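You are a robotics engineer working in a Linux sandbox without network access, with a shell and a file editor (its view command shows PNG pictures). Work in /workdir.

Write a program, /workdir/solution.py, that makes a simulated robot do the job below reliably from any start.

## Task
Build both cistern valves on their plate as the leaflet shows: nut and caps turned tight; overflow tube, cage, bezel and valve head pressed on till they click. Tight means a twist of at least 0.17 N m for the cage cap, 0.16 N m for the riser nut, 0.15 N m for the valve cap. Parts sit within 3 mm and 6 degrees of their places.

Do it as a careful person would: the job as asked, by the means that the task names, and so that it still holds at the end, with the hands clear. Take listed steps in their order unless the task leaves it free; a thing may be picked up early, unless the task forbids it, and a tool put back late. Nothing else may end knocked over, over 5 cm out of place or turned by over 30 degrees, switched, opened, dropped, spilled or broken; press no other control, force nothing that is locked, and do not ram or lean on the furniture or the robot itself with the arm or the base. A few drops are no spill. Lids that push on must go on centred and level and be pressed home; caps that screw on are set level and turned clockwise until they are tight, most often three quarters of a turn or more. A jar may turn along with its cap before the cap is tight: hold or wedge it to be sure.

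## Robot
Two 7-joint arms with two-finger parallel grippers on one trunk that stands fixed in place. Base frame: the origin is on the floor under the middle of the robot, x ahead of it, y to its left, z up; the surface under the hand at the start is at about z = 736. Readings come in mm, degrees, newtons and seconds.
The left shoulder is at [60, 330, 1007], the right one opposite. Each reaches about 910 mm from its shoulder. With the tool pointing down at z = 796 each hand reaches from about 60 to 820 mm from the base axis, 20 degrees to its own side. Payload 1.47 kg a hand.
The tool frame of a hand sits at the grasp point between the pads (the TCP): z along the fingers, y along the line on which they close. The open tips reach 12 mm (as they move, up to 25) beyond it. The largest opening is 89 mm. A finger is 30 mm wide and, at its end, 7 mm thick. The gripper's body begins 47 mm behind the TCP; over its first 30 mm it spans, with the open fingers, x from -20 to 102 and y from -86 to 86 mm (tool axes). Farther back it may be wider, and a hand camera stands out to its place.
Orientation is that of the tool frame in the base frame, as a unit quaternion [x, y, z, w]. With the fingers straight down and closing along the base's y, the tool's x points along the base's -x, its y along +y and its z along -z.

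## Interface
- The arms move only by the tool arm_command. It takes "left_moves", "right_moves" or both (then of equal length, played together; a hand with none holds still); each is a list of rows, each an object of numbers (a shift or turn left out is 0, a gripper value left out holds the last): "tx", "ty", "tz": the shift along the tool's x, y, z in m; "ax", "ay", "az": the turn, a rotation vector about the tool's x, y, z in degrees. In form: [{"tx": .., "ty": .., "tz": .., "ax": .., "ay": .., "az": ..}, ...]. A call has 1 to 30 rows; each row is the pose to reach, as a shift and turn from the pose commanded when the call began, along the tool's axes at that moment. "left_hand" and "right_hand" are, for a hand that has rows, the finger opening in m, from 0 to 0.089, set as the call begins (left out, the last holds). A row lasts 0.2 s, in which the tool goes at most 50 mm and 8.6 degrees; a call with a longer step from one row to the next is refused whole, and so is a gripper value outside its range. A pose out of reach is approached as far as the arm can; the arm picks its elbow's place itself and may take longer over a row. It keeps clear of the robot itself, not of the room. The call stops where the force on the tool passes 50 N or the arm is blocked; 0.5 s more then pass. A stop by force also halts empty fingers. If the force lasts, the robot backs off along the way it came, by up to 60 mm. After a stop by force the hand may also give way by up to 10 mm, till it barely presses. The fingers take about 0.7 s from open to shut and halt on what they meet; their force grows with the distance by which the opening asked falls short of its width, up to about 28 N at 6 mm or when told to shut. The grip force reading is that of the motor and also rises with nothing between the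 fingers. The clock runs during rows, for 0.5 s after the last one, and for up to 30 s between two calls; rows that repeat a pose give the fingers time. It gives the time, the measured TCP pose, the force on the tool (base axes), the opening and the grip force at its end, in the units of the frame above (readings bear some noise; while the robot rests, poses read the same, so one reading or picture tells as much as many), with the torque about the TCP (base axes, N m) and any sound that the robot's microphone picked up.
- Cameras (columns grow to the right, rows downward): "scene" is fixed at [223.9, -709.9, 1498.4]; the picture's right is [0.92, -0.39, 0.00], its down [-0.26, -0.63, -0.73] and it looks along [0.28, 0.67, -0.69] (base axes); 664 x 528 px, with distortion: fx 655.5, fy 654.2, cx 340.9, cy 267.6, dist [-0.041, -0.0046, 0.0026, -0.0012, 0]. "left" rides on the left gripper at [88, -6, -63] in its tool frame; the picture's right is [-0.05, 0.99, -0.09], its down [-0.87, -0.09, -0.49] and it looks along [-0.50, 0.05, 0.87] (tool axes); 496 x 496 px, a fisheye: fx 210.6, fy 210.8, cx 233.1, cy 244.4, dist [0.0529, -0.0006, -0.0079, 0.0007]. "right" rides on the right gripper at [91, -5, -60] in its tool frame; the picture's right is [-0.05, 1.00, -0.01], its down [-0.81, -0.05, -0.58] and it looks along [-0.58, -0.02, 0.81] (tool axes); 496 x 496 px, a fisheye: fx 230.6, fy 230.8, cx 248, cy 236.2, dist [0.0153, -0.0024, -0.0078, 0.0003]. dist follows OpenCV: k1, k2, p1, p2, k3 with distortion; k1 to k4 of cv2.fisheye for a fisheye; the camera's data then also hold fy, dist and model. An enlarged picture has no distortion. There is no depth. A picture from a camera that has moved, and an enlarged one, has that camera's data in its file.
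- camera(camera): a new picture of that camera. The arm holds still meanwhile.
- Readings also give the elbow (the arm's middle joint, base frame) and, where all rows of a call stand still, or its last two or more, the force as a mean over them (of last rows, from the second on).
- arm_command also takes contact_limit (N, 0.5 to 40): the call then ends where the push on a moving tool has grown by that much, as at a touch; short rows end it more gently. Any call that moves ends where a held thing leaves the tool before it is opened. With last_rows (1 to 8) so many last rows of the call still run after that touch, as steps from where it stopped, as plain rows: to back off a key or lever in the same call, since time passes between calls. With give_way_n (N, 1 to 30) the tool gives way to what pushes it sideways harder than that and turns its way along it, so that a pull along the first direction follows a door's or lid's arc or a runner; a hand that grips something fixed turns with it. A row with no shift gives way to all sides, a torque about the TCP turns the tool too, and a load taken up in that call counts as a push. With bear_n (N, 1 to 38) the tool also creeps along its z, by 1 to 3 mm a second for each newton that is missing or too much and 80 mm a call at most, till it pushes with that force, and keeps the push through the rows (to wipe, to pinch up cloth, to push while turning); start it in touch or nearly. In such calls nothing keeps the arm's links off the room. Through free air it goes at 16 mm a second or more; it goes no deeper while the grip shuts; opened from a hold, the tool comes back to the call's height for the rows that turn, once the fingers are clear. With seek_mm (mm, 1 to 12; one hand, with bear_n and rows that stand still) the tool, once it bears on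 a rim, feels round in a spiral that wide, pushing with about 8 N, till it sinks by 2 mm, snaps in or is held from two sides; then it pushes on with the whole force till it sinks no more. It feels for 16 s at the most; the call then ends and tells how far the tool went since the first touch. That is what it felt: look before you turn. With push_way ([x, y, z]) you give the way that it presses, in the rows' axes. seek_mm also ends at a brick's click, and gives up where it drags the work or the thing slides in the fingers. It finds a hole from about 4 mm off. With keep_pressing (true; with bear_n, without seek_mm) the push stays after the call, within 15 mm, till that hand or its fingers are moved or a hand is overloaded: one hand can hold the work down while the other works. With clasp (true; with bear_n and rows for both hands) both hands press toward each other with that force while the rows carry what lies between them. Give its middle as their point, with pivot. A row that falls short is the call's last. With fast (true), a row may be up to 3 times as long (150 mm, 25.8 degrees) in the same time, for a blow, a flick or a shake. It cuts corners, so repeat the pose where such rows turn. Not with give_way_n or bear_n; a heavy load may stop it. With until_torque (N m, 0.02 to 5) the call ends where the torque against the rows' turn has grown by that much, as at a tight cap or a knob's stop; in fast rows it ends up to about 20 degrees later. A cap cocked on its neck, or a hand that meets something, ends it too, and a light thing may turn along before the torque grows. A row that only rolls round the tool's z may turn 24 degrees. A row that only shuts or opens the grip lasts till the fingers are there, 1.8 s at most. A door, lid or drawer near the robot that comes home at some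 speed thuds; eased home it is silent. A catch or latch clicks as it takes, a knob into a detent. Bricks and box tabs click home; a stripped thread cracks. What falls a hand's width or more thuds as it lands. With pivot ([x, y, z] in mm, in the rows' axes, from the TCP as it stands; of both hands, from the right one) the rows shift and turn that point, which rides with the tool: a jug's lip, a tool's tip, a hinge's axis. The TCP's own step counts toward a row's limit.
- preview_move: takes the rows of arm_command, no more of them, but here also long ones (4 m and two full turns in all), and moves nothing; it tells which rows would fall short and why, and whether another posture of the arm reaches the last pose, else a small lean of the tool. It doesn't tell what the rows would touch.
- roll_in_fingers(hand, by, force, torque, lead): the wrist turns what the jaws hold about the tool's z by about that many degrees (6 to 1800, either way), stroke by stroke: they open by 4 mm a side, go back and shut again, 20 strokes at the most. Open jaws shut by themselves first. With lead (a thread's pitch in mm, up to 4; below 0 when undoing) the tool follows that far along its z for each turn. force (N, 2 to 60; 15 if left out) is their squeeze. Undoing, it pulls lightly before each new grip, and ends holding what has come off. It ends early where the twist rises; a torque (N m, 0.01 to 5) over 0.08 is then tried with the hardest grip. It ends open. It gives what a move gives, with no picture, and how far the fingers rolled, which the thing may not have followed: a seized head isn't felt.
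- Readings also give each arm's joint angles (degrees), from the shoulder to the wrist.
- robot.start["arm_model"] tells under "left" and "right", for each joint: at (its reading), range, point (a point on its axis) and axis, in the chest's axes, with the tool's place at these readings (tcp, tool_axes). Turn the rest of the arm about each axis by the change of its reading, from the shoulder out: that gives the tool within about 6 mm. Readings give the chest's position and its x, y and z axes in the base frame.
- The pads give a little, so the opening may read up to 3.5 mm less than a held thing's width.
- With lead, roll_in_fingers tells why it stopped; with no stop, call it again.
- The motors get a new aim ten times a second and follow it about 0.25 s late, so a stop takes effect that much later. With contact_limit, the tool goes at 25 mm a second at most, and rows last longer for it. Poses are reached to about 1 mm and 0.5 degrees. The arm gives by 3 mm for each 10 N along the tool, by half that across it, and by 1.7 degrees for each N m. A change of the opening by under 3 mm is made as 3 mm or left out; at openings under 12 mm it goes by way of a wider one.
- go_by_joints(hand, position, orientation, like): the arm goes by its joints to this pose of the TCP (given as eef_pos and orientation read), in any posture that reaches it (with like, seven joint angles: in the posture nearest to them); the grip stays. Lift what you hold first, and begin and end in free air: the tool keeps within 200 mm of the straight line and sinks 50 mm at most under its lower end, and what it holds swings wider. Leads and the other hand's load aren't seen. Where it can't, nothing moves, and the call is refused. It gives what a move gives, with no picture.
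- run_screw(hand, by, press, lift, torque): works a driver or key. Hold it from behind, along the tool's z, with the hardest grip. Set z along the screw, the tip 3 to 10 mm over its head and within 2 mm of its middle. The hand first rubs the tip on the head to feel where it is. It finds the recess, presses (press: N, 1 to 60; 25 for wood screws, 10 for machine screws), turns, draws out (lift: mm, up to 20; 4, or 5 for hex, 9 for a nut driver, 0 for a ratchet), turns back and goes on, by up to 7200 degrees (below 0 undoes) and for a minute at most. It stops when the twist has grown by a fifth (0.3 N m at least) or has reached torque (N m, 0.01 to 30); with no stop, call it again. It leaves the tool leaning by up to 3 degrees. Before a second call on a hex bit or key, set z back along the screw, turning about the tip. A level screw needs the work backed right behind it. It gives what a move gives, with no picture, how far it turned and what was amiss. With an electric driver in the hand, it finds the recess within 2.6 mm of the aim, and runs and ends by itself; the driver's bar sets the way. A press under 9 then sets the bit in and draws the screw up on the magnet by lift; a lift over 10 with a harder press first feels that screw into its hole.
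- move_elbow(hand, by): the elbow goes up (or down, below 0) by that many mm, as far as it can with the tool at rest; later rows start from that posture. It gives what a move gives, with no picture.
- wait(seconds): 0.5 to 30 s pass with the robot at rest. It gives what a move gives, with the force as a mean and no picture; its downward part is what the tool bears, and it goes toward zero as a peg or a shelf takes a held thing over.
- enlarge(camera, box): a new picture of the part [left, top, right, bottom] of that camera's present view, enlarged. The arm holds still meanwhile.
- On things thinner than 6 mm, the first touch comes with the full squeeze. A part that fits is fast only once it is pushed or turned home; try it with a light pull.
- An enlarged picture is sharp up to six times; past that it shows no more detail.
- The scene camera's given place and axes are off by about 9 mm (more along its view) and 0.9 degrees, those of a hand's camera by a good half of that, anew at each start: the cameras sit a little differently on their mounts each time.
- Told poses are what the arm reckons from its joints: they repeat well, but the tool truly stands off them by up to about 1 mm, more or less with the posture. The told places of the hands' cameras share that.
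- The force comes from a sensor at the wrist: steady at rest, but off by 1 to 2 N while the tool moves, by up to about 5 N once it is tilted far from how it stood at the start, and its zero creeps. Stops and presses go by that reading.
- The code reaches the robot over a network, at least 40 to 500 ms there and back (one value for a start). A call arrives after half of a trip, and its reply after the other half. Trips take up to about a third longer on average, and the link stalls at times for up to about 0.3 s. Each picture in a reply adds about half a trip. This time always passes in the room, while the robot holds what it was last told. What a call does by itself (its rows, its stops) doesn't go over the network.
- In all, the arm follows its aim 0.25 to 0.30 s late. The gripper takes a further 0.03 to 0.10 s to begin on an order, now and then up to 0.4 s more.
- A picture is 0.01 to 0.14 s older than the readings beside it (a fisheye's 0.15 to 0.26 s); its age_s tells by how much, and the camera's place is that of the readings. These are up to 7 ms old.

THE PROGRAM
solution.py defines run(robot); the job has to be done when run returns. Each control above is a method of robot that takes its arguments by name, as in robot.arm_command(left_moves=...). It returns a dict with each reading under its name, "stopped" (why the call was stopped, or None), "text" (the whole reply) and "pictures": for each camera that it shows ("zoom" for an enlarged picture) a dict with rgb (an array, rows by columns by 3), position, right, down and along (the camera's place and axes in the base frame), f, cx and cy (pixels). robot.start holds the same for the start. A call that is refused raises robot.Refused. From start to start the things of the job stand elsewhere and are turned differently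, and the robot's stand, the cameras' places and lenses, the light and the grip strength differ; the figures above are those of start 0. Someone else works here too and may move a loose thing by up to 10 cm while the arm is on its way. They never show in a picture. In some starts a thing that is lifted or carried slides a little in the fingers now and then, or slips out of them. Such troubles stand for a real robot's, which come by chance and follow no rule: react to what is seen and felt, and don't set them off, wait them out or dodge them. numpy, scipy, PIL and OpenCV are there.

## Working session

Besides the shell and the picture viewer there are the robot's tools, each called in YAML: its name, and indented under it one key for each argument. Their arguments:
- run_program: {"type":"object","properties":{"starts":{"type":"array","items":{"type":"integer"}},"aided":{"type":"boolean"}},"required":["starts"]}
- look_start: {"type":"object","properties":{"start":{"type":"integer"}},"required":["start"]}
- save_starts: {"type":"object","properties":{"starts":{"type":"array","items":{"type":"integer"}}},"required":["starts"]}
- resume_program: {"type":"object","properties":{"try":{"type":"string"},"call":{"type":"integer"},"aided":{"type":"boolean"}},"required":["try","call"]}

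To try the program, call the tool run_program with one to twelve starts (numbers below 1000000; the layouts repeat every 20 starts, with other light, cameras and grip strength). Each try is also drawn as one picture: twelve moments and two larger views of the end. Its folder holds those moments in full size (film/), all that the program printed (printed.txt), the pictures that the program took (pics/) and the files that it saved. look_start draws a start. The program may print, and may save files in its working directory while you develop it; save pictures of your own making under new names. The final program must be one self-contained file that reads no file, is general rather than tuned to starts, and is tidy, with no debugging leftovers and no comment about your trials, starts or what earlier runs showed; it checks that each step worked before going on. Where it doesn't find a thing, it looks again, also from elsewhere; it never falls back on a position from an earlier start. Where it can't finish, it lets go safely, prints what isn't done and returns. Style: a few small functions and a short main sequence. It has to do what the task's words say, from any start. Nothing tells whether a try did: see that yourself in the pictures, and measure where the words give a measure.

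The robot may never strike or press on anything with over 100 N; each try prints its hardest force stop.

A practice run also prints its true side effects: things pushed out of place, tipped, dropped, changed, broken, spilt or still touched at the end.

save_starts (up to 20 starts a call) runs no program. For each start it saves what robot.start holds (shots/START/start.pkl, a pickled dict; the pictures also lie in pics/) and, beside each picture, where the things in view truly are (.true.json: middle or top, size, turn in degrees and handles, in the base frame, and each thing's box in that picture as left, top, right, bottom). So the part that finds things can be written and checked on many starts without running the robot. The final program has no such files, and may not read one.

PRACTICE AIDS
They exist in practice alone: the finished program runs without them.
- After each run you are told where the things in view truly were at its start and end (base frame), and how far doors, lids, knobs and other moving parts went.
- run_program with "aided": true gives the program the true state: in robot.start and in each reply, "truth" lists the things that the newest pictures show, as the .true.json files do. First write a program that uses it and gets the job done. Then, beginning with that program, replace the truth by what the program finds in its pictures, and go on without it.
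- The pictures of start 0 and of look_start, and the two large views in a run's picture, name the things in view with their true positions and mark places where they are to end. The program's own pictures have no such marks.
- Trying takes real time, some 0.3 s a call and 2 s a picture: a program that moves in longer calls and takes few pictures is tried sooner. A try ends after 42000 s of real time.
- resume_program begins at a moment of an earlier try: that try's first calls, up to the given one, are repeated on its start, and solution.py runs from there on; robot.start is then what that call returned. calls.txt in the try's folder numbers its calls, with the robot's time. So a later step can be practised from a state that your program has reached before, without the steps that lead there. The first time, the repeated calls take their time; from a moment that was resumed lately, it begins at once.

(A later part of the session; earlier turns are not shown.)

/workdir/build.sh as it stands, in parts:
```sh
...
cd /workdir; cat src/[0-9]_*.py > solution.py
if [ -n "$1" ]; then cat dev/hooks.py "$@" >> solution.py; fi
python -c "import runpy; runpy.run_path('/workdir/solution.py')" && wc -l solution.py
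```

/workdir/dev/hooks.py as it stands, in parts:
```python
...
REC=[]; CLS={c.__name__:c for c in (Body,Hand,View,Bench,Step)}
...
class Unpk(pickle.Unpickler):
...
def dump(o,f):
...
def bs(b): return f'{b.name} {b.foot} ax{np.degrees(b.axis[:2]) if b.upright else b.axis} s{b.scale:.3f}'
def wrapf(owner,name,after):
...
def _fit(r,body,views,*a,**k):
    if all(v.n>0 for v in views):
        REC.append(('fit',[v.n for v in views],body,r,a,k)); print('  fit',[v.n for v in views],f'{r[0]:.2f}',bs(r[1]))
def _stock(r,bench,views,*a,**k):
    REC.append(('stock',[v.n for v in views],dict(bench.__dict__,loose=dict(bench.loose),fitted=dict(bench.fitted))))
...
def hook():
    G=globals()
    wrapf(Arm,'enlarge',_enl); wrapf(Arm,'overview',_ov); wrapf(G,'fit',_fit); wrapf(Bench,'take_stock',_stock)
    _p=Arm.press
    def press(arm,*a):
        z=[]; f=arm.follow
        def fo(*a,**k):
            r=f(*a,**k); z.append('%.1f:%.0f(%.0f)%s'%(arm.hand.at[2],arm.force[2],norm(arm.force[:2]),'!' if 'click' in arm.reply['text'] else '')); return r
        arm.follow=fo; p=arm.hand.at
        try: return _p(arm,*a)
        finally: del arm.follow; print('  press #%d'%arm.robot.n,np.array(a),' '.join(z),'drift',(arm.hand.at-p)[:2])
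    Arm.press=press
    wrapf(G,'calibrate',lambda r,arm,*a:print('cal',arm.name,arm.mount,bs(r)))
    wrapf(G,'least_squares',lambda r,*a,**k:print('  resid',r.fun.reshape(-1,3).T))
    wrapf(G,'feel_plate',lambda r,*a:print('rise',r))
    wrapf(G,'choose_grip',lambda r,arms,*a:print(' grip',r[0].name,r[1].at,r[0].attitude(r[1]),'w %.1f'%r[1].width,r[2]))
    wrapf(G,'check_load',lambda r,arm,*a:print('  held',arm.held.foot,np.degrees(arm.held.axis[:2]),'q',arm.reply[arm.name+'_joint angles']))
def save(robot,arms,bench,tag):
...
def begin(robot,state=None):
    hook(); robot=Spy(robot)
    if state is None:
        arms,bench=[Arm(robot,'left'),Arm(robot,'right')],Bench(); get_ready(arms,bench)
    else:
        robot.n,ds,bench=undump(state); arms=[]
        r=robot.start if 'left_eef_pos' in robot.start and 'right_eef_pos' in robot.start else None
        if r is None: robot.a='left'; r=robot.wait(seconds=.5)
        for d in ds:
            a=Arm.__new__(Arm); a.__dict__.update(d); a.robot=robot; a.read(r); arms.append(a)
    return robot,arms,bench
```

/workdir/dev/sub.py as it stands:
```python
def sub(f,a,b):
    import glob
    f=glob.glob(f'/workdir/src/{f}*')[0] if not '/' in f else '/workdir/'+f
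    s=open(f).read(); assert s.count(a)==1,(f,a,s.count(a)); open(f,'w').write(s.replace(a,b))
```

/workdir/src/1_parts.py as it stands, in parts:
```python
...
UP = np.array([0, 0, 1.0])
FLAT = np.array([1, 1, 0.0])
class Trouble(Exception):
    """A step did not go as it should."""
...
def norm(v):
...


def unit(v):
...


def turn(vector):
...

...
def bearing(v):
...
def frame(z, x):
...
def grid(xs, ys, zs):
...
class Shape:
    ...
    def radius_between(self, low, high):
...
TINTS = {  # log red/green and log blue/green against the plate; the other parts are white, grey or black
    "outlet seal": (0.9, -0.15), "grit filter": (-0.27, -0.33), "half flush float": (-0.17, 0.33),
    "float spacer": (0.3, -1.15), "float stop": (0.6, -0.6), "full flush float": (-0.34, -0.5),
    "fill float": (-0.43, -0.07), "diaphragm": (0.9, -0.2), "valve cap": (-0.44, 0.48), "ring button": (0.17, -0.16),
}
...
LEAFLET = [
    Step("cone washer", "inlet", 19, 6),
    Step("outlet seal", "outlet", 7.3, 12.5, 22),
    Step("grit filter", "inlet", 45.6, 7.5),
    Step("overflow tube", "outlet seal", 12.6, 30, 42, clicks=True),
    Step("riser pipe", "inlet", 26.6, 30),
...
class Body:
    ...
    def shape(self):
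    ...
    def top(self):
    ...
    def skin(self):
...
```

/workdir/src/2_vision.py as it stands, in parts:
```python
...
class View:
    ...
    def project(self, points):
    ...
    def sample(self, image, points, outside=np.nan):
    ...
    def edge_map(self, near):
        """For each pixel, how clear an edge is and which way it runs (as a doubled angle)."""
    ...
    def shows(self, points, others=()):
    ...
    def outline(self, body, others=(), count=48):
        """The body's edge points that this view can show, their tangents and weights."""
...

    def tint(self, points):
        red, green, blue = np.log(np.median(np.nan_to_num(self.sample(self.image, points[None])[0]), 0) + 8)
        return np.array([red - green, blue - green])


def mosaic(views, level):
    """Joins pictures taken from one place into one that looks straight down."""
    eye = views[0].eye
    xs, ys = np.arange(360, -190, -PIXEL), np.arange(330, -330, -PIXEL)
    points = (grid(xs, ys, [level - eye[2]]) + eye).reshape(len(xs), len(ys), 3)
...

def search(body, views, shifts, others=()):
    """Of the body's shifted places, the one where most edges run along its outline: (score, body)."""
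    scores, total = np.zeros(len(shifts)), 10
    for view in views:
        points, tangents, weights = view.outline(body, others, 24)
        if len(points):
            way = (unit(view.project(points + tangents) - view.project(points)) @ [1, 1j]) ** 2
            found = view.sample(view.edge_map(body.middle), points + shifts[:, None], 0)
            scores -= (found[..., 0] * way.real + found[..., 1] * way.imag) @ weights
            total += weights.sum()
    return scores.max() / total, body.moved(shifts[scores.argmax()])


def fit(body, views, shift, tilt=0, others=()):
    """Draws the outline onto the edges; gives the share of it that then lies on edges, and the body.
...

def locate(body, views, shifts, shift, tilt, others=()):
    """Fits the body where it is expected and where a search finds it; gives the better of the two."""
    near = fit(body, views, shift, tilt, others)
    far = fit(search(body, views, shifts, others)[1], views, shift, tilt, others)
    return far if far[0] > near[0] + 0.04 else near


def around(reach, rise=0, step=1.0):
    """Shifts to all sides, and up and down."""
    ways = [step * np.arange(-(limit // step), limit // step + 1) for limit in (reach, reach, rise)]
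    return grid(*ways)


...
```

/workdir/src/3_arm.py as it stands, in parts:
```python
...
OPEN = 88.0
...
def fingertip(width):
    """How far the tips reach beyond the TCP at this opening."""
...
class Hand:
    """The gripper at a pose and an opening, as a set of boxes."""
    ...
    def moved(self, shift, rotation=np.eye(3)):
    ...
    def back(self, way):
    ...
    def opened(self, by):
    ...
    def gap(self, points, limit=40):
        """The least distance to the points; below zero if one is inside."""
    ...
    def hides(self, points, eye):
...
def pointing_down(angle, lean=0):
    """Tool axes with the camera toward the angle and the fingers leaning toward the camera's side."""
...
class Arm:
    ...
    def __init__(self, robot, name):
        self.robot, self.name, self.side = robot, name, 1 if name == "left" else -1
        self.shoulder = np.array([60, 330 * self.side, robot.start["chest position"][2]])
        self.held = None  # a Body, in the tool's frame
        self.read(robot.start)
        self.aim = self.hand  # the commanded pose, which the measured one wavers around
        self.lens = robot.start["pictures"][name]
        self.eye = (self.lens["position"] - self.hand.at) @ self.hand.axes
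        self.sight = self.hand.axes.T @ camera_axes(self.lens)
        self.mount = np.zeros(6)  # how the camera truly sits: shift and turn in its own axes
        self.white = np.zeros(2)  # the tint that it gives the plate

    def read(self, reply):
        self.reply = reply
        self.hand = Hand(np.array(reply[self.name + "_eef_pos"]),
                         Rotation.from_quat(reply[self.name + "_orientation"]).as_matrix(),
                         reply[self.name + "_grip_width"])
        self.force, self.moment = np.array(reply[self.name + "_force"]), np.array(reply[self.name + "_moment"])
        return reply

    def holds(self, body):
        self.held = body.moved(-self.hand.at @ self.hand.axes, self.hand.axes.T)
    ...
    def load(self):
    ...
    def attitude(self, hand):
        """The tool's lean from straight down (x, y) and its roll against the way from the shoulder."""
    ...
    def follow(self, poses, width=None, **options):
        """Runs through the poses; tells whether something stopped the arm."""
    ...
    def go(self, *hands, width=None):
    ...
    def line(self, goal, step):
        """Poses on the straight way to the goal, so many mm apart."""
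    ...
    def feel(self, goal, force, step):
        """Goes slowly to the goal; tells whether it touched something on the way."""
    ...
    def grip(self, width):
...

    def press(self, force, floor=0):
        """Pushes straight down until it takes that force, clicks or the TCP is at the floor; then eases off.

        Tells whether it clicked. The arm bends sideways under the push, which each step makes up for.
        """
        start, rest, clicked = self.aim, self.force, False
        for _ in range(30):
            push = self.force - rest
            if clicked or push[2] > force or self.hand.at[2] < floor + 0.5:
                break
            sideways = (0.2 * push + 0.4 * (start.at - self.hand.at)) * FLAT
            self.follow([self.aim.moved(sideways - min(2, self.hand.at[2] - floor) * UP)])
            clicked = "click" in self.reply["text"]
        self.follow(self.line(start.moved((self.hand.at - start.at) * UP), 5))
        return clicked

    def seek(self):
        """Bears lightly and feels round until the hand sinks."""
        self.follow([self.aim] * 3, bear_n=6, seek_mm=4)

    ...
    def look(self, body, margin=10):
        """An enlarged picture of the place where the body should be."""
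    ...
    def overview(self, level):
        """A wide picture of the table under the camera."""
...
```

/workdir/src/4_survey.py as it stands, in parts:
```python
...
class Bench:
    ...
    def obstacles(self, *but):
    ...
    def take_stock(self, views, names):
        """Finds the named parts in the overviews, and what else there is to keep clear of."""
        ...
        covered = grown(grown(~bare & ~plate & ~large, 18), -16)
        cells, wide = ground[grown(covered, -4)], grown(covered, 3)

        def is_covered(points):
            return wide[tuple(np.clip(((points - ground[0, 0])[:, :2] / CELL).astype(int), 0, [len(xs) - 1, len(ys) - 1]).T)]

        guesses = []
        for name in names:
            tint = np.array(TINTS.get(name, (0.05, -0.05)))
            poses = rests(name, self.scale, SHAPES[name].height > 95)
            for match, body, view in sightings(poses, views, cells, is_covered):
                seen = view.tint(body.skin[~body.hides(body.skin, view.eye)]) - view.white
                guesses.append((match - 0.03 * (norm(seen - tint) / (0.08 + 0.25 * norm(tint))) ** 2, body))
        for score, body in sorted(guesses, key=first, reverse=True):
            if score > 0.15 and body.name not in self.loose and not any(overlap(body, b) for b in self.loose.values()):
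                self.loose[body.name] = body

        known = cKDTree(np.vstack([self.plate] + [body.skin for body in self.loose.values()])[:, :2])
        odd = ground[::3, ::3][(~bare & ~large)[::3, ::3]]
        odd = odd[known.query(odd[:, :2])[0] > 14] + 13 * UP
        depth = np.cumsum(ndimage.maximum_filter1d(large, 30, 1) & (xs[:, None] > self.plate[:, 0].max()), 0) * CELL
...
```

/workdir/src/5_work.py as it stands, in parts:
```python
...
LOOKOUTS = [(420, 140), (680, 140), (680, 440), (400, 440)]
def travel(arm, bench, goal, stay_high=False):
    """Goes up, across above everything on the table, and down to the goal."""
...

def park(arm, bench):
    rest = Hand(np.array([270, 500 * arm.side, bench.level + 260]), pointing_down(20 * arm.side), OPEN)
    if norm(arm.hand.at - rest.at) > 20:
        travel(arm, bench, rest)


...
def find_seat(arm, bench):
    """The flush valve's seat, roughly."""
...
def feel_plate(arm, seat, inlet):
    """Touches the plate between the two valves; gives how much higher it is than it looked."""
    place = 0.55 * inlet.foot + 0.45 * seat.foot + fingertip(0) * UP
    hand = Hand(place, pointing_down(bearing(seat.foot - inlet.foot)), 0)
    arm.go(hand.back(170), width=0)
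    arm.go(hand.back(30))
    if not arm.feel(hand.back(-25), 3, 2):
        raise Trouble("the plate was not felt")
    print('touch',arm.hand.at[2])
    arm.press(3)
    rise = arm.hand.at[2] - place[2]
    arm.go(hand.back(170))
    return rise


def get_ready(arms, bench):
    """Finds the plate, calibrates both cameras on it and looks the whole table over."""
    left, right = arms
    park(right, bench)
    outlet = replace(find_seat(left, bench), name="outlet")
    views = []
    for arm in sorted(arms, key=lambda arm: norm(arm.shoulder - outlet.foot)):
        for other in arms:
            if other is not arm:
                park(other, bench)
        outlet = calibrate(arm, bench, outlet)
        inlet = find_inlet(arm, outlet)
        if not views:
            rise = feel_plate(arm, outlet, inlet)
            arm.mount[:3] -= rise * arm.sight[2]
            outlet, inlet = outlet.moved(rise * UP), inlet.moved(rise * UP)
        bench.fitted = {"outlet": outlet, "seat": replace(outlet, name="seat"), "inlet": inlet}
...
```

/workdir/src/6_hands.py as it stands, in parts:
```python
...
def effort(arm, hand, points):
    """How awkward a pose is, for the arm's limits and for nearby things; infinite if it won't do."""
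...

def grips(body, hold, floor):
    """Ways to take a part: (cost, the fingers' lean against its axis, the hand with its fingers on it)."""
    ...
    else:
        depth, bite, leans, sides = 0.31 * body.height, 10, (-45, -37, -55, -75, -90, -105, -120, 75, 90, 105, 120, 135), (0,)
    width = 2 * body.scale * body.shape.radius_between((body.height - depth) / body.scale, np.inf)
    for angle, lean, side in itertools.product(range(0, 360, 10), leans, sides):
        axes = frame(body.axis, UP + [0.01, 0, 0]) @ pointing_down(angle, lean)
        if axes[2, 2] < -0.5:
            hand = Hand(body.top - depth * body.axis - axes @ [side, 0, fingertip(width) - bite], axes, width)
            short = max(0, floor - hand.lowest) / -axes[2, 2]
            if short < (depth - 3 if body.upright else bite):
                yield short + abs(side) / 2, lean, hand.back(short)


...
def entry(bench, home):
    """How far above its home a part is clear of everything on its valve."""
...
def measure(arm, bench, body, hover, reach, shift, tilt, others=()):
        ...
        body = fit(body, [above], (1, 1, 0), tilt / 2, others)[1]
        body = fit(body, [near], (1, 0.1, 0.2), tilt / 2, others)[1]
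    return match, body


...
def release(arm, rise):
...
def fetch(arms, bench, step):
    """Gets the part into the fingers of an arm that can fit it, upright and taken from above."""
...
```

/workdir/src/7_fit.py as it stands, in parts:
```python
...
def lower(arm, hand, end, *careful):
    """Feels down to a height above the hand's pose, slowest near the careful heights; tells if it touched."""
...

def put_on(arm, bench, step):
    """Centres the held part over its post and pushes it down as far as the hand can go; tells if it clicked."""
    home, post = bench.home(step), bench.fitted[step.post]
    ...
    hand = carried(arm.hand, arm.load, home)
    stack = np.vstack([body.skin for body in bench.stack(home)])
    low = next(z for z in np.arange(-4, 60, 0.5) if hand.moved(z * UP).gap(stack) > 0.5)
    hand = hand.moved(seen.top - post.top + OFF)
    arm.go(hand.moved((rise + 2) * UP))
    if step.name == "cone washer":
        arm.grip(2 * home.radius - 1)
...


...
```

resume_program:
  try: "017_start1"
  call: 208

```text
start 1: the program ran to its end; ended at 361 s after 41 calls; force stops 0; side effects: outlet tube is still touched; picture: runs/018_start1/film.png
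truly, at the start (base frame, mm): outlet seal middle [369.0, -340.0, 740.0], turned -61.0 degrees; half flush float middle [668.0, -175.0, 744.0], turned 117.0 degrees; float spacer middle [528.0, -521.0, 740.0], turned 84.0 degrees; full flush float middle [597.0, -430.0, 740.0], turned -10.0 degrees; ring button middle [438.0, 221.0, 743.0], turned 143.0 degrees; centre button middle [321.0, -424.0, 744.0], turned 123.0 degrees; cone washer middle [548.0, 130.0, 735.0], turned 42.0 degrees; grit filter middle [707.0, 114.0, 742.0], turned -158.0 degrees; riser pipe middle [472.0, -191.0, 776.0], turned 167.0 degrees; float stop middle [663.0, -92.0, 738.0], turned 174.0 degrees; fill float middle [424.0, 132.0, 751.0], turned -77.0 degrees; diaphragm middle [607.0, -87.0, 739.0], turned 87.0 degrees; overflow tube middle [332.0, 98.0, 748.0], turned 176.0 degrees; valve cage middle [777.0, 219.0, 764.0], turned -137.0 degrees; cage cap middle [385.0, 331.0, 743.0], turned 14.0 degrees; button bezel middle [399.0, -74.0, 745.0], turned 24.0 degrees
truly, at the end (base frame, mm): outlet seal middle [512.0, 19.0, 765.0], turned -33.0 degrees; half flush float middle [668.0, -175.0, 744.0], turned 117.0 degrees; float spacer middle [528.0, -521.0, 740.0], turned 84.0 degrees; full flush float middle [597.0, -430.0, 740.0], turned -10.0 degrees; ring button middle [438.0, 221.0, 743.0], turned 143.0 degrees; centre button middle [321.0, -424.0, 744.0], turned 123.0 degrees; cone washer middle [504.0, -106.0, 764.0], turned -7.0 degrees; grit filter middle [505.0, -106.0, 801.0], turned 96.0 degrees; riser pipe middle [472.0, -191.0, 776.0], turned 167.0 degrees; float stop middle [663.0, -92.0, 738.0], turned 174.0 degrees; fill float middle [424.0, 132.0, 751.0],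 turned -77.0 degrees; diaphragm middle [607.0, -87.0, 739.0], turned 87.0 degrees; overflow tube middle [512.0, 19.0, 815.0], turned -12.0 degrees; valve cage middle [777.0, 219.0, 764.0], turned -137.0 degrees; cage cap middle [385.0, 331.0, 743.0], turned 14.0 degrees; button bezel middle [399.0, -74.0, 745.0], turned 24.0 degrees
['chest position: [-0.1, -0.3, 1007.0]', 'chest axes: [[1.0, 0.0, 0.0], [0.0, 1.0, 0.0], [0.0, 0.0, 1.0]]', "stopped in row 18 (left hand): the force on the tool changed by as much as was asked; the commanded pose now lies on the row's line, as far along as the tool got"]
  #216 323s arm_ l {} 1 [513.5, 19.6, 851.3] F [-4.1, 3.4, 21.1] M [0.01, -0.07, -0.02] w 26.8 27.6  {'heard': 'snap'}
  press #217 [20] 853.6:3(1) 853.1:6(1) 852.6:8(2) 852.5:11(3) 852.5:14(3) 852.4:17(3) 852.2:19(3) 851.3:21(5) 851.3:0(2) drift [0.2 0.4]
  #218 325s arm_ l {'left_hand': 0.04} 1 [512.8, 18.9, 851.4] F [-0.4, 0.2, -0.2] M [-0.03, -0.06, 0.0] w 39.6 0.0  
  #220 328s arm_ l {'left_hand': 0.018} 1 [513.0, 19.3, 896.2] F [-0.5, 0.3, 0.0] M [-0.04, -0.08, -0.01] w 17.6 0.0  
  #221 332s arm_ l {'contact_limit': 3} 22 [513.8, 19.4, 882.5] F [-0.2, 0.2, 0.8] M [0.0, 0.0, -0.01] w 17.2 0.0 stopped in row 17 (left hand): the force on the tool changed by as much as  
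  #239 350s arm_ l {} 8 [513.8, 19.1, 882.7] F [0.1, 0.7, 0.8] M [-0.04, -0.01, -0.01] w 15.1 0.1 stopped in row 8 (left hand): the held thing left the tool; the commanded p 
  press #239 [45] 882.4:3(1) 882.3:6(2) 882.3:9(2) 882.3:12(3) 882.3:16(5) 882.2:18(4) 882.2:20(4) 882.2:23(5) 882.2:26(5) 882.1:28(4) 882.1:32(6) 882.1:33(6) 882.0:35(5) 882.0:38(5) 881.8:42(6) 882.2:45(6) 882.2:48(7) 882.7:1(1) drift [ 0.  -0.3]
  #241 353s arm_ l {'left_hand': 0.04} 1 [513.5, 19.2, 893.3] F [0.0, 0.9, 0.0] M [-0.15, 0.0, 0.0] w 40.0 0.0  
  #243 356s arm_ l {'left_hand': 0.0} 1 [513.2, 18.8, 857.8] F [0.0, 0.6, -0.1] M [-0.11, 0.03, 0.0] w 26.8 27.8  
  #244 356s arm_ l {} 1 [513.1, 18.8, 859.0] F [-0.2, 0.1, -0.3] M [-0.02, -0.04, 0.0] w 26.8 27.8  
  #245 357s arm_ l {} 1 [514.1, 19.1, 861.1] F [-0.1, 0.5, -0.3] M [-0.09, -0.01, 0.0] w 26.8 28.2  
  #246 358s arm_ l {} 1 [513.1, 19.0, 862.0] F [-0.3, 0.4, -0.3] M [-0.07, -0.04, -0.01] w 26.8 28.3  
  #247 359s arm_ l {} 1 [513.1, 19.1, 863.8] F [-0.2, 0.4, -0.3] M [-0.07, -0.03, -0.01] w 26.8 27.3  
  #248 360s arm_ l {} 1 [513.8, 19.0, 865.5] F [-0.2, 0.4, -0.4] M [-0.07, -0.04, 0.0] w 26.8 27.7  
  #249 361s arm_ l {} 1 [513.3, 19.3, 866.3] F [-0.1, 0.6, -0.7] M [-0.09, -0.02, -0.01] w 26.8 28.0
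```

```bash
cd /workdir && python - <<'EOF'
exec(open('dev/sub.py').read())
sub('3_','''        self.read(robot.start)
''','''        self.clicks = 0  # how many were heard while it moved
        self.read(robot.start)
''')
sub('3_','''        return reply

    def holds''','''        self.clicks += any(word in str(reply.get("heard")) for word in ("snap", "click"))
        return reply

    def holds''')
s=open('src/3_arm.py').read()
a=s.index('    def press'); b=s.index('    def seek')
s=s[:a]+'''    def press(self, force, floor=0):
        """Pushes straight down until it takes that force, clicks or the TCP is at the floor; then eases off.

        The arm bends sideways under the push, which each step makes up for.
        """
        start, rest, clicks = self.aim, self.force, self.clicks
        for _ in range(40):
            push = self.force - rest
            if self.clicks > clicks or push[2] > force or self.hand.at[2] < floor + 0.5:
                break
            sideways = (0.2 * push + 0.5 * (start.at - self.hand.at)) * FLAT
            self.follow([self.aim.moved(sideways - min(2, self.hand.at[2] - floor) * UP)])
        self.follow(self.line(start.moved((self.hand.at - start.at) * UP), 5))

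'''+s[b:]
open('src/3_arm.py','w').write(s)

s=open('src/2_vision.py').read()
a=s.index('def search'); b=s.index('def fit')
s=s[:a]+'''def scan(body, views, shifts, others=()):
    """For each of the body's shifted places, how well the edges there run along its outline."""
    scores, total = np.zeros(len(shifts)), 10
    for view in views:
        points, tangents, weights = view.outline(body, others, 24)
        if len(points):
            way = (unit(view.project(points + tangents) - view.project(points)) @ [1, 1j]) ** 2
            found = view.sample(view.edge_map(body.middle), points + shifts[:, None], 0)
            scores -= (found[..., 0] * way.real + found[..., 1] * way.imag) @ weights
            total += weights.sum()
    return scores / total


def search(body, views, shifts):
    """The best of the shifted places: (score, body)."""
    scores = scan(body, views, shifts)
    return scores.max(), body.moved(shifts[scores.argmax()])


'''+s[b:]
a=s.index('def locate'); b=s.index('def around')
s=s[:a]+'''def locate(body, views, shifts, shift, tilt, others=()):
    """Fits the body where it is expected and at the likeliest of the shifted places: (match, body)."""
    scores, fits = scan(body, views, shifts, others), []
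    for _ in range(5):
        best = shifts[scores.argmax()]
        scores[norm(shifts - best) < 1.3] = -1
        fits.append(fit(body.moved(best), views, shift, tilt, others))
    near, far = fit(body, views, shift, tilt, others), max(fits, key=first)
    return far if far[0] > near[0] + 0.05 else near


'''+s[b:]
open('src/2_vision.py','w').write(s)
sub('2_','''    def tint(self, points):
        red, green, blue = np.log(np.median(np.nan_to_num(self.sample(self.image, points[None])[0]), 0) + 8)
        return np.array([red - green, blue - green])
''','''    def tint(self, points):
        red, green, blue = np.log(np.median(np.nan_to_num(self.sample(self.image, points[None])[0]), 0) + 8)
        return np.array([red - green, blue - green])

    def off_colour(self, body, others=()):
        """How far the picture's colour is from the body's, in multiples of the usual spread."""
        points, tint = body.skin[self.shows(body.skin, (body, *others))], np.array(TINTS.get(body.name, (0.05, -0.05)))
        return norm(self.tint(points) - self.white - tint) / (0.08 + 0.25 * norm(tint)) if len(points) else 0
''')
sub('4_','''            tint = np.array(TINTS.get(name, (0.05, -0.05)))
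''','')
sub('4_','''                seen = view.tint(body.skin[~body.hides(body.skin, view.eye)]) - view.white
                guesses.append((match - 0.03 * (norm(seen - tint) / (0.08 + 0.25 * norm(tint))) ** 2, body))''',
'''                guesses.append((match - 0.03 * view.off_colour(body) ** 2, body))''')
sub('6_','''        body = fit(body, [near], (1, 0.1, 0.2), tilt / 2, others)[1]
    return match, body''','''    still, body = fit(body, [near], (1, 0.1, 0.2), tilt / 4, others)
    return min(match, 2 * still), body''')
sub('6_','''    width = 2 * body.scale * body.shape.radius_between((body.height - depth) / body.scale, np.inf)
    for angle, lean, side in itertools.product(range(0, 360, 10), leans, sides):
        axes = frame(body.axis, UP + [0.01, 0, 0]) @ pointing_down(angle, lean)
        if axes[2, 2] < -0.5:
            hand = Hand(body.top - depth * body.axis - axes @ [side, 0, fingertip(width) - bite], axes, width)
            short = max(0, floor - hand.lowest) / -axes[2, 2]
            if short < (depth - 3 if body.upright else bite):
                yield short + abs(side) / 2, lean, hand.back(short)
''','''    for angle, lean, side in itertools.product(range(0, 360, 10), leans, sides):
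        hand = grip_on(body, depth, angle, lean)
        hand = hand.moved(hand.axes @ [-side, 0, bite])
        if hand.axes[2, 2] < -0.5:
            short = max(0, floor - hand.lowest) / -hand.axes[2, 2]
            if short < (depth - 3 if body.upright else bite):
                yield short + 2 * abs(side), lean, hand.back(short)
''')
sub('6_','''def grips(body''','''def grip_on(body, depth, angle, lean=0):
    """The hand with its fingers on the body and their tips that far below its top."""
    axes = frame(body.axis, UP + [0.01, 0, 0]) @ pointing_down(angle, lean)
    width = 2 * body.scale * body.shape.radius_between((body.height - depth) / body.scale, np.inf)
    return Hand(body.top - depth * body.axis, axes, width).back(fingertip(width))


def grips(body''')
sub('6_','''        for other in arms:
            if other is not arm:
                park(other, bench)
''','''        make_way(arms, arm, bench)
''')
sub('5_','''        for other in arms:
            if other is not arm:
                park(other, bench)
''','''        make_way(arms, arm, bench)
''')
sub('5_','''def park(arm, bench):
    rest = Hand(np.array([270, 500 * arm.side, bench.level + 260]), pointing_down(20 * arm.side), OPEN)
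    if norm(arm.hand.at - rest.at) > 20:
        travel(arm, bench, rest)
''','''def make_way(arms, worker, bench):
    """Takes every arm but the working one out to its side."""
    for arm in arms:
        rest = Hand(np.array([270, 500 * arm.side, bench.level + 260]), pointing_down(20 * arm.side), OPEN)
        if arm is not worker and norm(arm.hand.at - rest.at) > 20:
            travel(arm, bench, rest)
''')
sub('5_','''    left, right = arms
    park(right, bench)
    outlet = replace(find_seat(left, bench), name="outlet")''','''    make_way(arms, arms[0], bench)
    outlet = replace(find_seat(arms[0], bench), name="outlet")''')
sub('5_',"    print('touch',arm.hand.at[2])\n","")
open('src/5_work.py','a').write('''

def look_for(arms, bench, name, near):
    """Looks the table over for a part that isn't where it was, beginning near its last place."""
    bench.loose.pop(name, None)
    places = [(arm, x, y * arm.side) for arm in arms for x, y in LOOKOUTS]
    views = []
    for arm, x, y in sorted(places, key=lambda place: norm(near[:2] - place[1:] - [60, 0])):
        make_way(arms, arm, bench)
        views.append(overview(arm, bench, x, y))
        if len(views) % 2 == 0:
            bench.take_stock(views, [name])
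        if name in bench.loose:
            return
    raise Trouble(f"the {name} is nowhere to be seen")
''')
sub('dev/hooks.py',"'!' if 'click' in arm.reply['text'] else ''","arm.reply.get('heard','')")
sub('dev/hooks.py',"a.robot=robot;","a.robot=robot; a.clicks=0;")
sub('dev/hooks.py',"REC.append(('fit',[v.n for v in views],body,r,a,k)); print(","REC.append(('fit',[v.n for v in views],body,r,a,k))\n        if sys._getframe(2).f_code.co_name!='locate': print(")
sub('dev/hooks.py',"    wrapf(G,'calibrate'","""    wrapf(G,'locate',lambda r,b,vs,*a:(REC.append(('locate',[v.n for v in vs],b,r,a)),print('  fit loc',[v.n for v in vs],'%.2f'%r[0],bs(r[1]),r[1].foot-b.foot)))
    wrapf(G,'calibrate'""")
s=open('src/7_fit.py').read()
s=s[:s.index('    if step.name == "cone washer":')].replace('; tells if it clicked','')+'''    if step.name == "cone washer":  # it only slides down the inlet when it is round again
        arm.grip(2 * home.radius - 1)
        lower(arm, hand, rise - 4, rise)
    elif lower(arm, hand, low, rise, post.top[2] - home.foot[2], 0):
        if arm.load.foot[2] > seen.top[2] - 3 and step.name != "outlet seal":
            arm.seek()
        arm.press(min(step.push, 28), hand.at[2] + low)
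    print(' put_on',arm.load.foot-home.foot,'low',low,'rise %.1f'%rise)
    release(arm, 30 + step.hold)


def inspect(arm, bench, step):
    """Where on its valve the part now sits."""
    home = bench.home(step)
    rise = entry(bench, home) + 2
    view = arm.look(home.moved(rise / 2 * UP), 6 + rise / 3)
    match, seen = locate(home, [view], grid([0], [0], np.arange(-3, rise, 0.5)), (1, 0.3, 3), 2, bench.stack(home))
    print(' after %.2f col %.1f'%(match,view.off_colour(seen, bench.stack(home))),seen.foot-home.foot,'level %.1f'%((seen.foot[2]-bench.level)/bench.scale-10))
    if match < 0.35 or view.off_colour(seen, bench.stack(home)) > 6:
        raise Trouble(f"the {step.name} is not on its valve")
    return replace(home, foot=home.foot * FLAT + seen.foot * UP)


def push_on_top(arm, bench, step, body):
    """Presses a part down with the fingertips on its rim."""
    rim = body.scale * body.shape.corner[body.shape.corner[:, 1] == body.shape.height, 0].min()
    width, points = 2 * rim + (-3 if step.clicks else 2.5), bench.obstacles(*[b.name for b in bench.stack(body)])
    hands = [Hand(body.top, pointing_down(angle), width).back(fingertip(width)) for angle in range(0, 360, 15)]
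    hand = min(hands, key=lambda hand: effort(arm, hand, points))
    low = lowest_way(bench, body, hand, bench.home(step).foot[2] - body.foot[2] - 4)
    travel(arm, bench, hand.moved(10 * UP))
    if lower(arm, hand, low, 0, low + 4):
        arm.press(step.push + 4, hand.at[2] + low)
    arm.go(hand.moved((40 + entry(bench, body) - body.height) * UP))
    arm.grip(2 * body.radius + 10)


def strokes(arms, bench, body):
    """The longest easy clockwise stroke on a cap or nut: (arm, the hand's first pose, degrees)."""
    points, options = bench.obstacles(body.name), []
    points = points[norm(points - body.middle) < 350]
    for arm, lean in itertools.product(arms, (0, 30, 35, 40)):
        hands = [grip_on(body, body.height - 3 - lean / 6, angle, lean) for angle in range(360, 0, -10)]
        costs = np.array(2 * [effort(arm, hand.opened(10), points) for hand in hands])
        options += [(costs[i:i + n + 1].max() / 2 + 600 / n + lean / 2, arm, hands[i], 10 * n)
                    for i in range(36) for n in range(3, 19)]
    cost, *choice = min(options, key=first)
    if cost == np.inf:
        raise Trouble(f"no way to turn the {body.name}")
    return choice


def twist(arm, centre):
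    """The torque on the hand about the vertical through the centre."""
    return (arm.moment + np.cross(arm.hand.at - centre, arm.force) / 1000)[2]


def turned(hand, centre, angle, pitch=0):
    """The hand's pose after a clockwise turn about the vertical through the centre."""
    return hand.moved(-centre).moved(centre - pitch * angle / 360 * UP, turn(-angle * UP))


def screw(arms, bench, step, body):
    """Turns a cap or nut down, stroke by stroke, until it is tight."""
    home = bench.home(step)
    arm, start, stroke = strokes(arms, bench, home)
    print(' strokes',arm.name,arm.attitude(start),stroke)
    make_way(arms, arm, bench)
    start = start.moved(body.foot - home.foot).opened(10)
    travel(arm, bench, start.moved(20 * UP))
    arm.feel(start, 4, 4)
    arm.robot.loud=False
    for _ in range(1100 // stroke):
        arm.go(start)
        rest, idle = arm.force, twist(arm, home.foot)
        arm.grip(0)
        for a in range(0, stroke, 10):
            arm.follow([turned(arm.aim, home.foot, angle, PITCH).moved(0.2*(arm.force-rest-2*UP)) for angle in (3.3,6.6,10)], until_torque=0.15)
            print('   ',a,'z %.1f'%(arm.hand.at[2]-start.at[2]),arm.force-rest,'tw %.2f'%(twist(arm, home.foot)-idle),(arm.reply['stopped'] or '')[20:90])
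            if arm.reply['stopped'] or twist(arm, home.foot)-idle>.12:
                for k in range(30):
                    arm.follow([turned(arm.aim, home.foot, 1.5, PITCH)])
                    print('     t %.1f'%bearing(arm.hand.axes[:,0]),'z %.1f'%(arm.hand.at[2]-start.at[2]),arm.force-rest,'tw %.2f'%(twist(arm, home.foot)-idle),arm.reply.get('heard',''))
                    if twist(arm, home.foot)-idle>.3: break
                arm.grip(start.width); arm.go(arm.aim.moved(50*UP))
                return arm
        arm.grip(start.width)
        start = start.moved((arm.aim.at - start.at) * UP)
        arm.follow([turned(start, home.foot, angle) for angle in np.arange(stroke, 0, -7.5)])
    raise Trouble(f"the {step.name} does not get tight")
'''
s=s.replace('''    stack = np.vstack([body.skin for body in bench.stack(home)])
    low = next(z for z in np.arange(-4, 60, 0.5) if hand.moved(z * UP).gap(stack) > 0.5)
    hand = hand.moved(seen.top - post.top + OFF)''','''    low = lowest_way(bench, home, hand, -4)
    hand = hand.moved(seen.top - post.top)''')
s=s.replace('''def put_on''','''def lowest_way(bench, body, hand, wanted):
    """How near the hand can come to the wanted height above its pose without meeting the body's valve."""
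    stack = np.vstack([other.skin for other in bench.stack(body)])
    return next((z for z in np.arange(wanted, 100, 0.5) if hand.moved(z * UP).gap(stack) > 0.5), 100)


def put_on''')
open('src/7_fit.py','w').write(s)
EOF
cat > dev/m_a.py <<'EOF'
STATE='/workdir/runs/017_start1/state251.pkl'; PITCH=0; N=19
def run(robot):
    try:
        robot,arms,bench=begin(robot,STATE)
        for step in LEAFLET[:N]:
            if step.name in bench.fitted: continue
            save(robot,arms,bench,step.name)
            try: arm=fetch(arms,bench,step)
            except Trouble as t:
                print(t); look_for(arms,bench,step.name,bench.loose[step.name].middle); arm=fetch(arms,bench,step)
            n=arm.clicks
            put_on(arm,bench,step)
            b=inspect(arm,bench,step)
            if step.clicks and arm.clicks==n: push_on_top(arm,bench,step,b); inspect(arm,bench,step)
            if step.torque: save(robot,arms,bench,'screw'); inspect(screw(arms,bench,step,b),bench,step)
            bench.fitted[step.name]=bench.home(step)
        save(robot,arms,bench,'end')
    except Trouble:
        print(robot.last['text']); traceback.print_exc(file=sys.stdout)
    finally: dump(REC,'rec.pkl'); print(' '*4000)
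EOF
./build.sh dev/m_a.py
```

```text
1272 solution.py
```

resume_program:
  try: "017_start1"
  call: 251

```text
start 1: the program ran to its end; ended at 700 s after 208 calls; force stops 0; side effects: the hand isn't clear of fill riser; picture: runs/019_start1/film.png
truly, at the start (base frame, mm): outlet seal middle [369.0, -340.0, 740.0], turned -61.0 degrees; half flush float middle [668.0, -175.0, 744.0], turned 117.0 degrees; float spacer middle [528.0, -521.0, 740.0], turned 84.0 degrees; full flush float middle [597.0, -430.0, 740.0], turned -10.0 degrees; ring button middle [438.0, 221.0, 743.0], turned 143.0 degrees; centre button middle [321.0, -424.0, 744.0], turned 123.0 degrees; cone washer middle [548.0, 130.0, 735.0], turned 42.0 degrees; grit filter middle [707.0, 114.0, 742.0], turned -158.0 degrees; riser pipe middle [472.0, -191.0, 776.0], turned 167.0 degrees; float stop middle [663.0, -92.0, 738.0], turned 174.0 degrees; fill float middle [424.0, 132.0, 751.0], turned -77.0 degrees; diaphragm middle [607.0, -87.0, 739.0], turned 87.0 degrees; overflow tube middle [332.0, 98.0, 748.0], turned 176.0 degrees; valve cage middle [777.0, 219.0, 764.0], turned -137.0 degrees; cage cap middle [385.0, 331.0, 743.0], turned 14.0 degrees; button bezel middle [399.0, -74.0, 745.0], turned 24.0 degrees
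truly, at the end (base frame, mm): outlet seal middle [512.0, 19.0, 757.0], turned -33.0 degrees; half flush float middle [513.0, 20.0, 795.0], turned 72.0 degrees; float spacer middle [528.0, -521.0, 740.0], turned 84.0 degrees; ring button middle [438.0, 221.0, 743.0], turned 143.0 degrees; centre button middle [321.0, -424.0, 744.0], turned 123.0 degrees; cone washer middle [504.0, -105.0, 764.0], turned -105.0 degrees; grit filter middle [504.0, -106.0, 801.0], turned 96.0 degrees; riser pipe middle [504.0, -106.0, 813.0], turned -88.0 degrees; float stop middle [663.0, -92.0, 738.0], turned 174.0 degrees; fill float middle [424.0, 132.0, 751.0], turned -77.0 degrees; diaphragm middle [607.0, -87.0, 739.0], turned 87.0 degrees; overflow tube middle [512.0, 19.0, 806.0], turned -11.0 degrees; valve cage middle [777.0, 219.0, 764.0], turned -137.0 degrees; cage cap middle [385.0, 331.0, 743.0], turned 14.0 degrees; button bezel middle [399.0, -74.0, 745.0], turned 24.0 degrees; riser nut middle [504.0, -106.0, 774.0], turned -53.0 degrees
```

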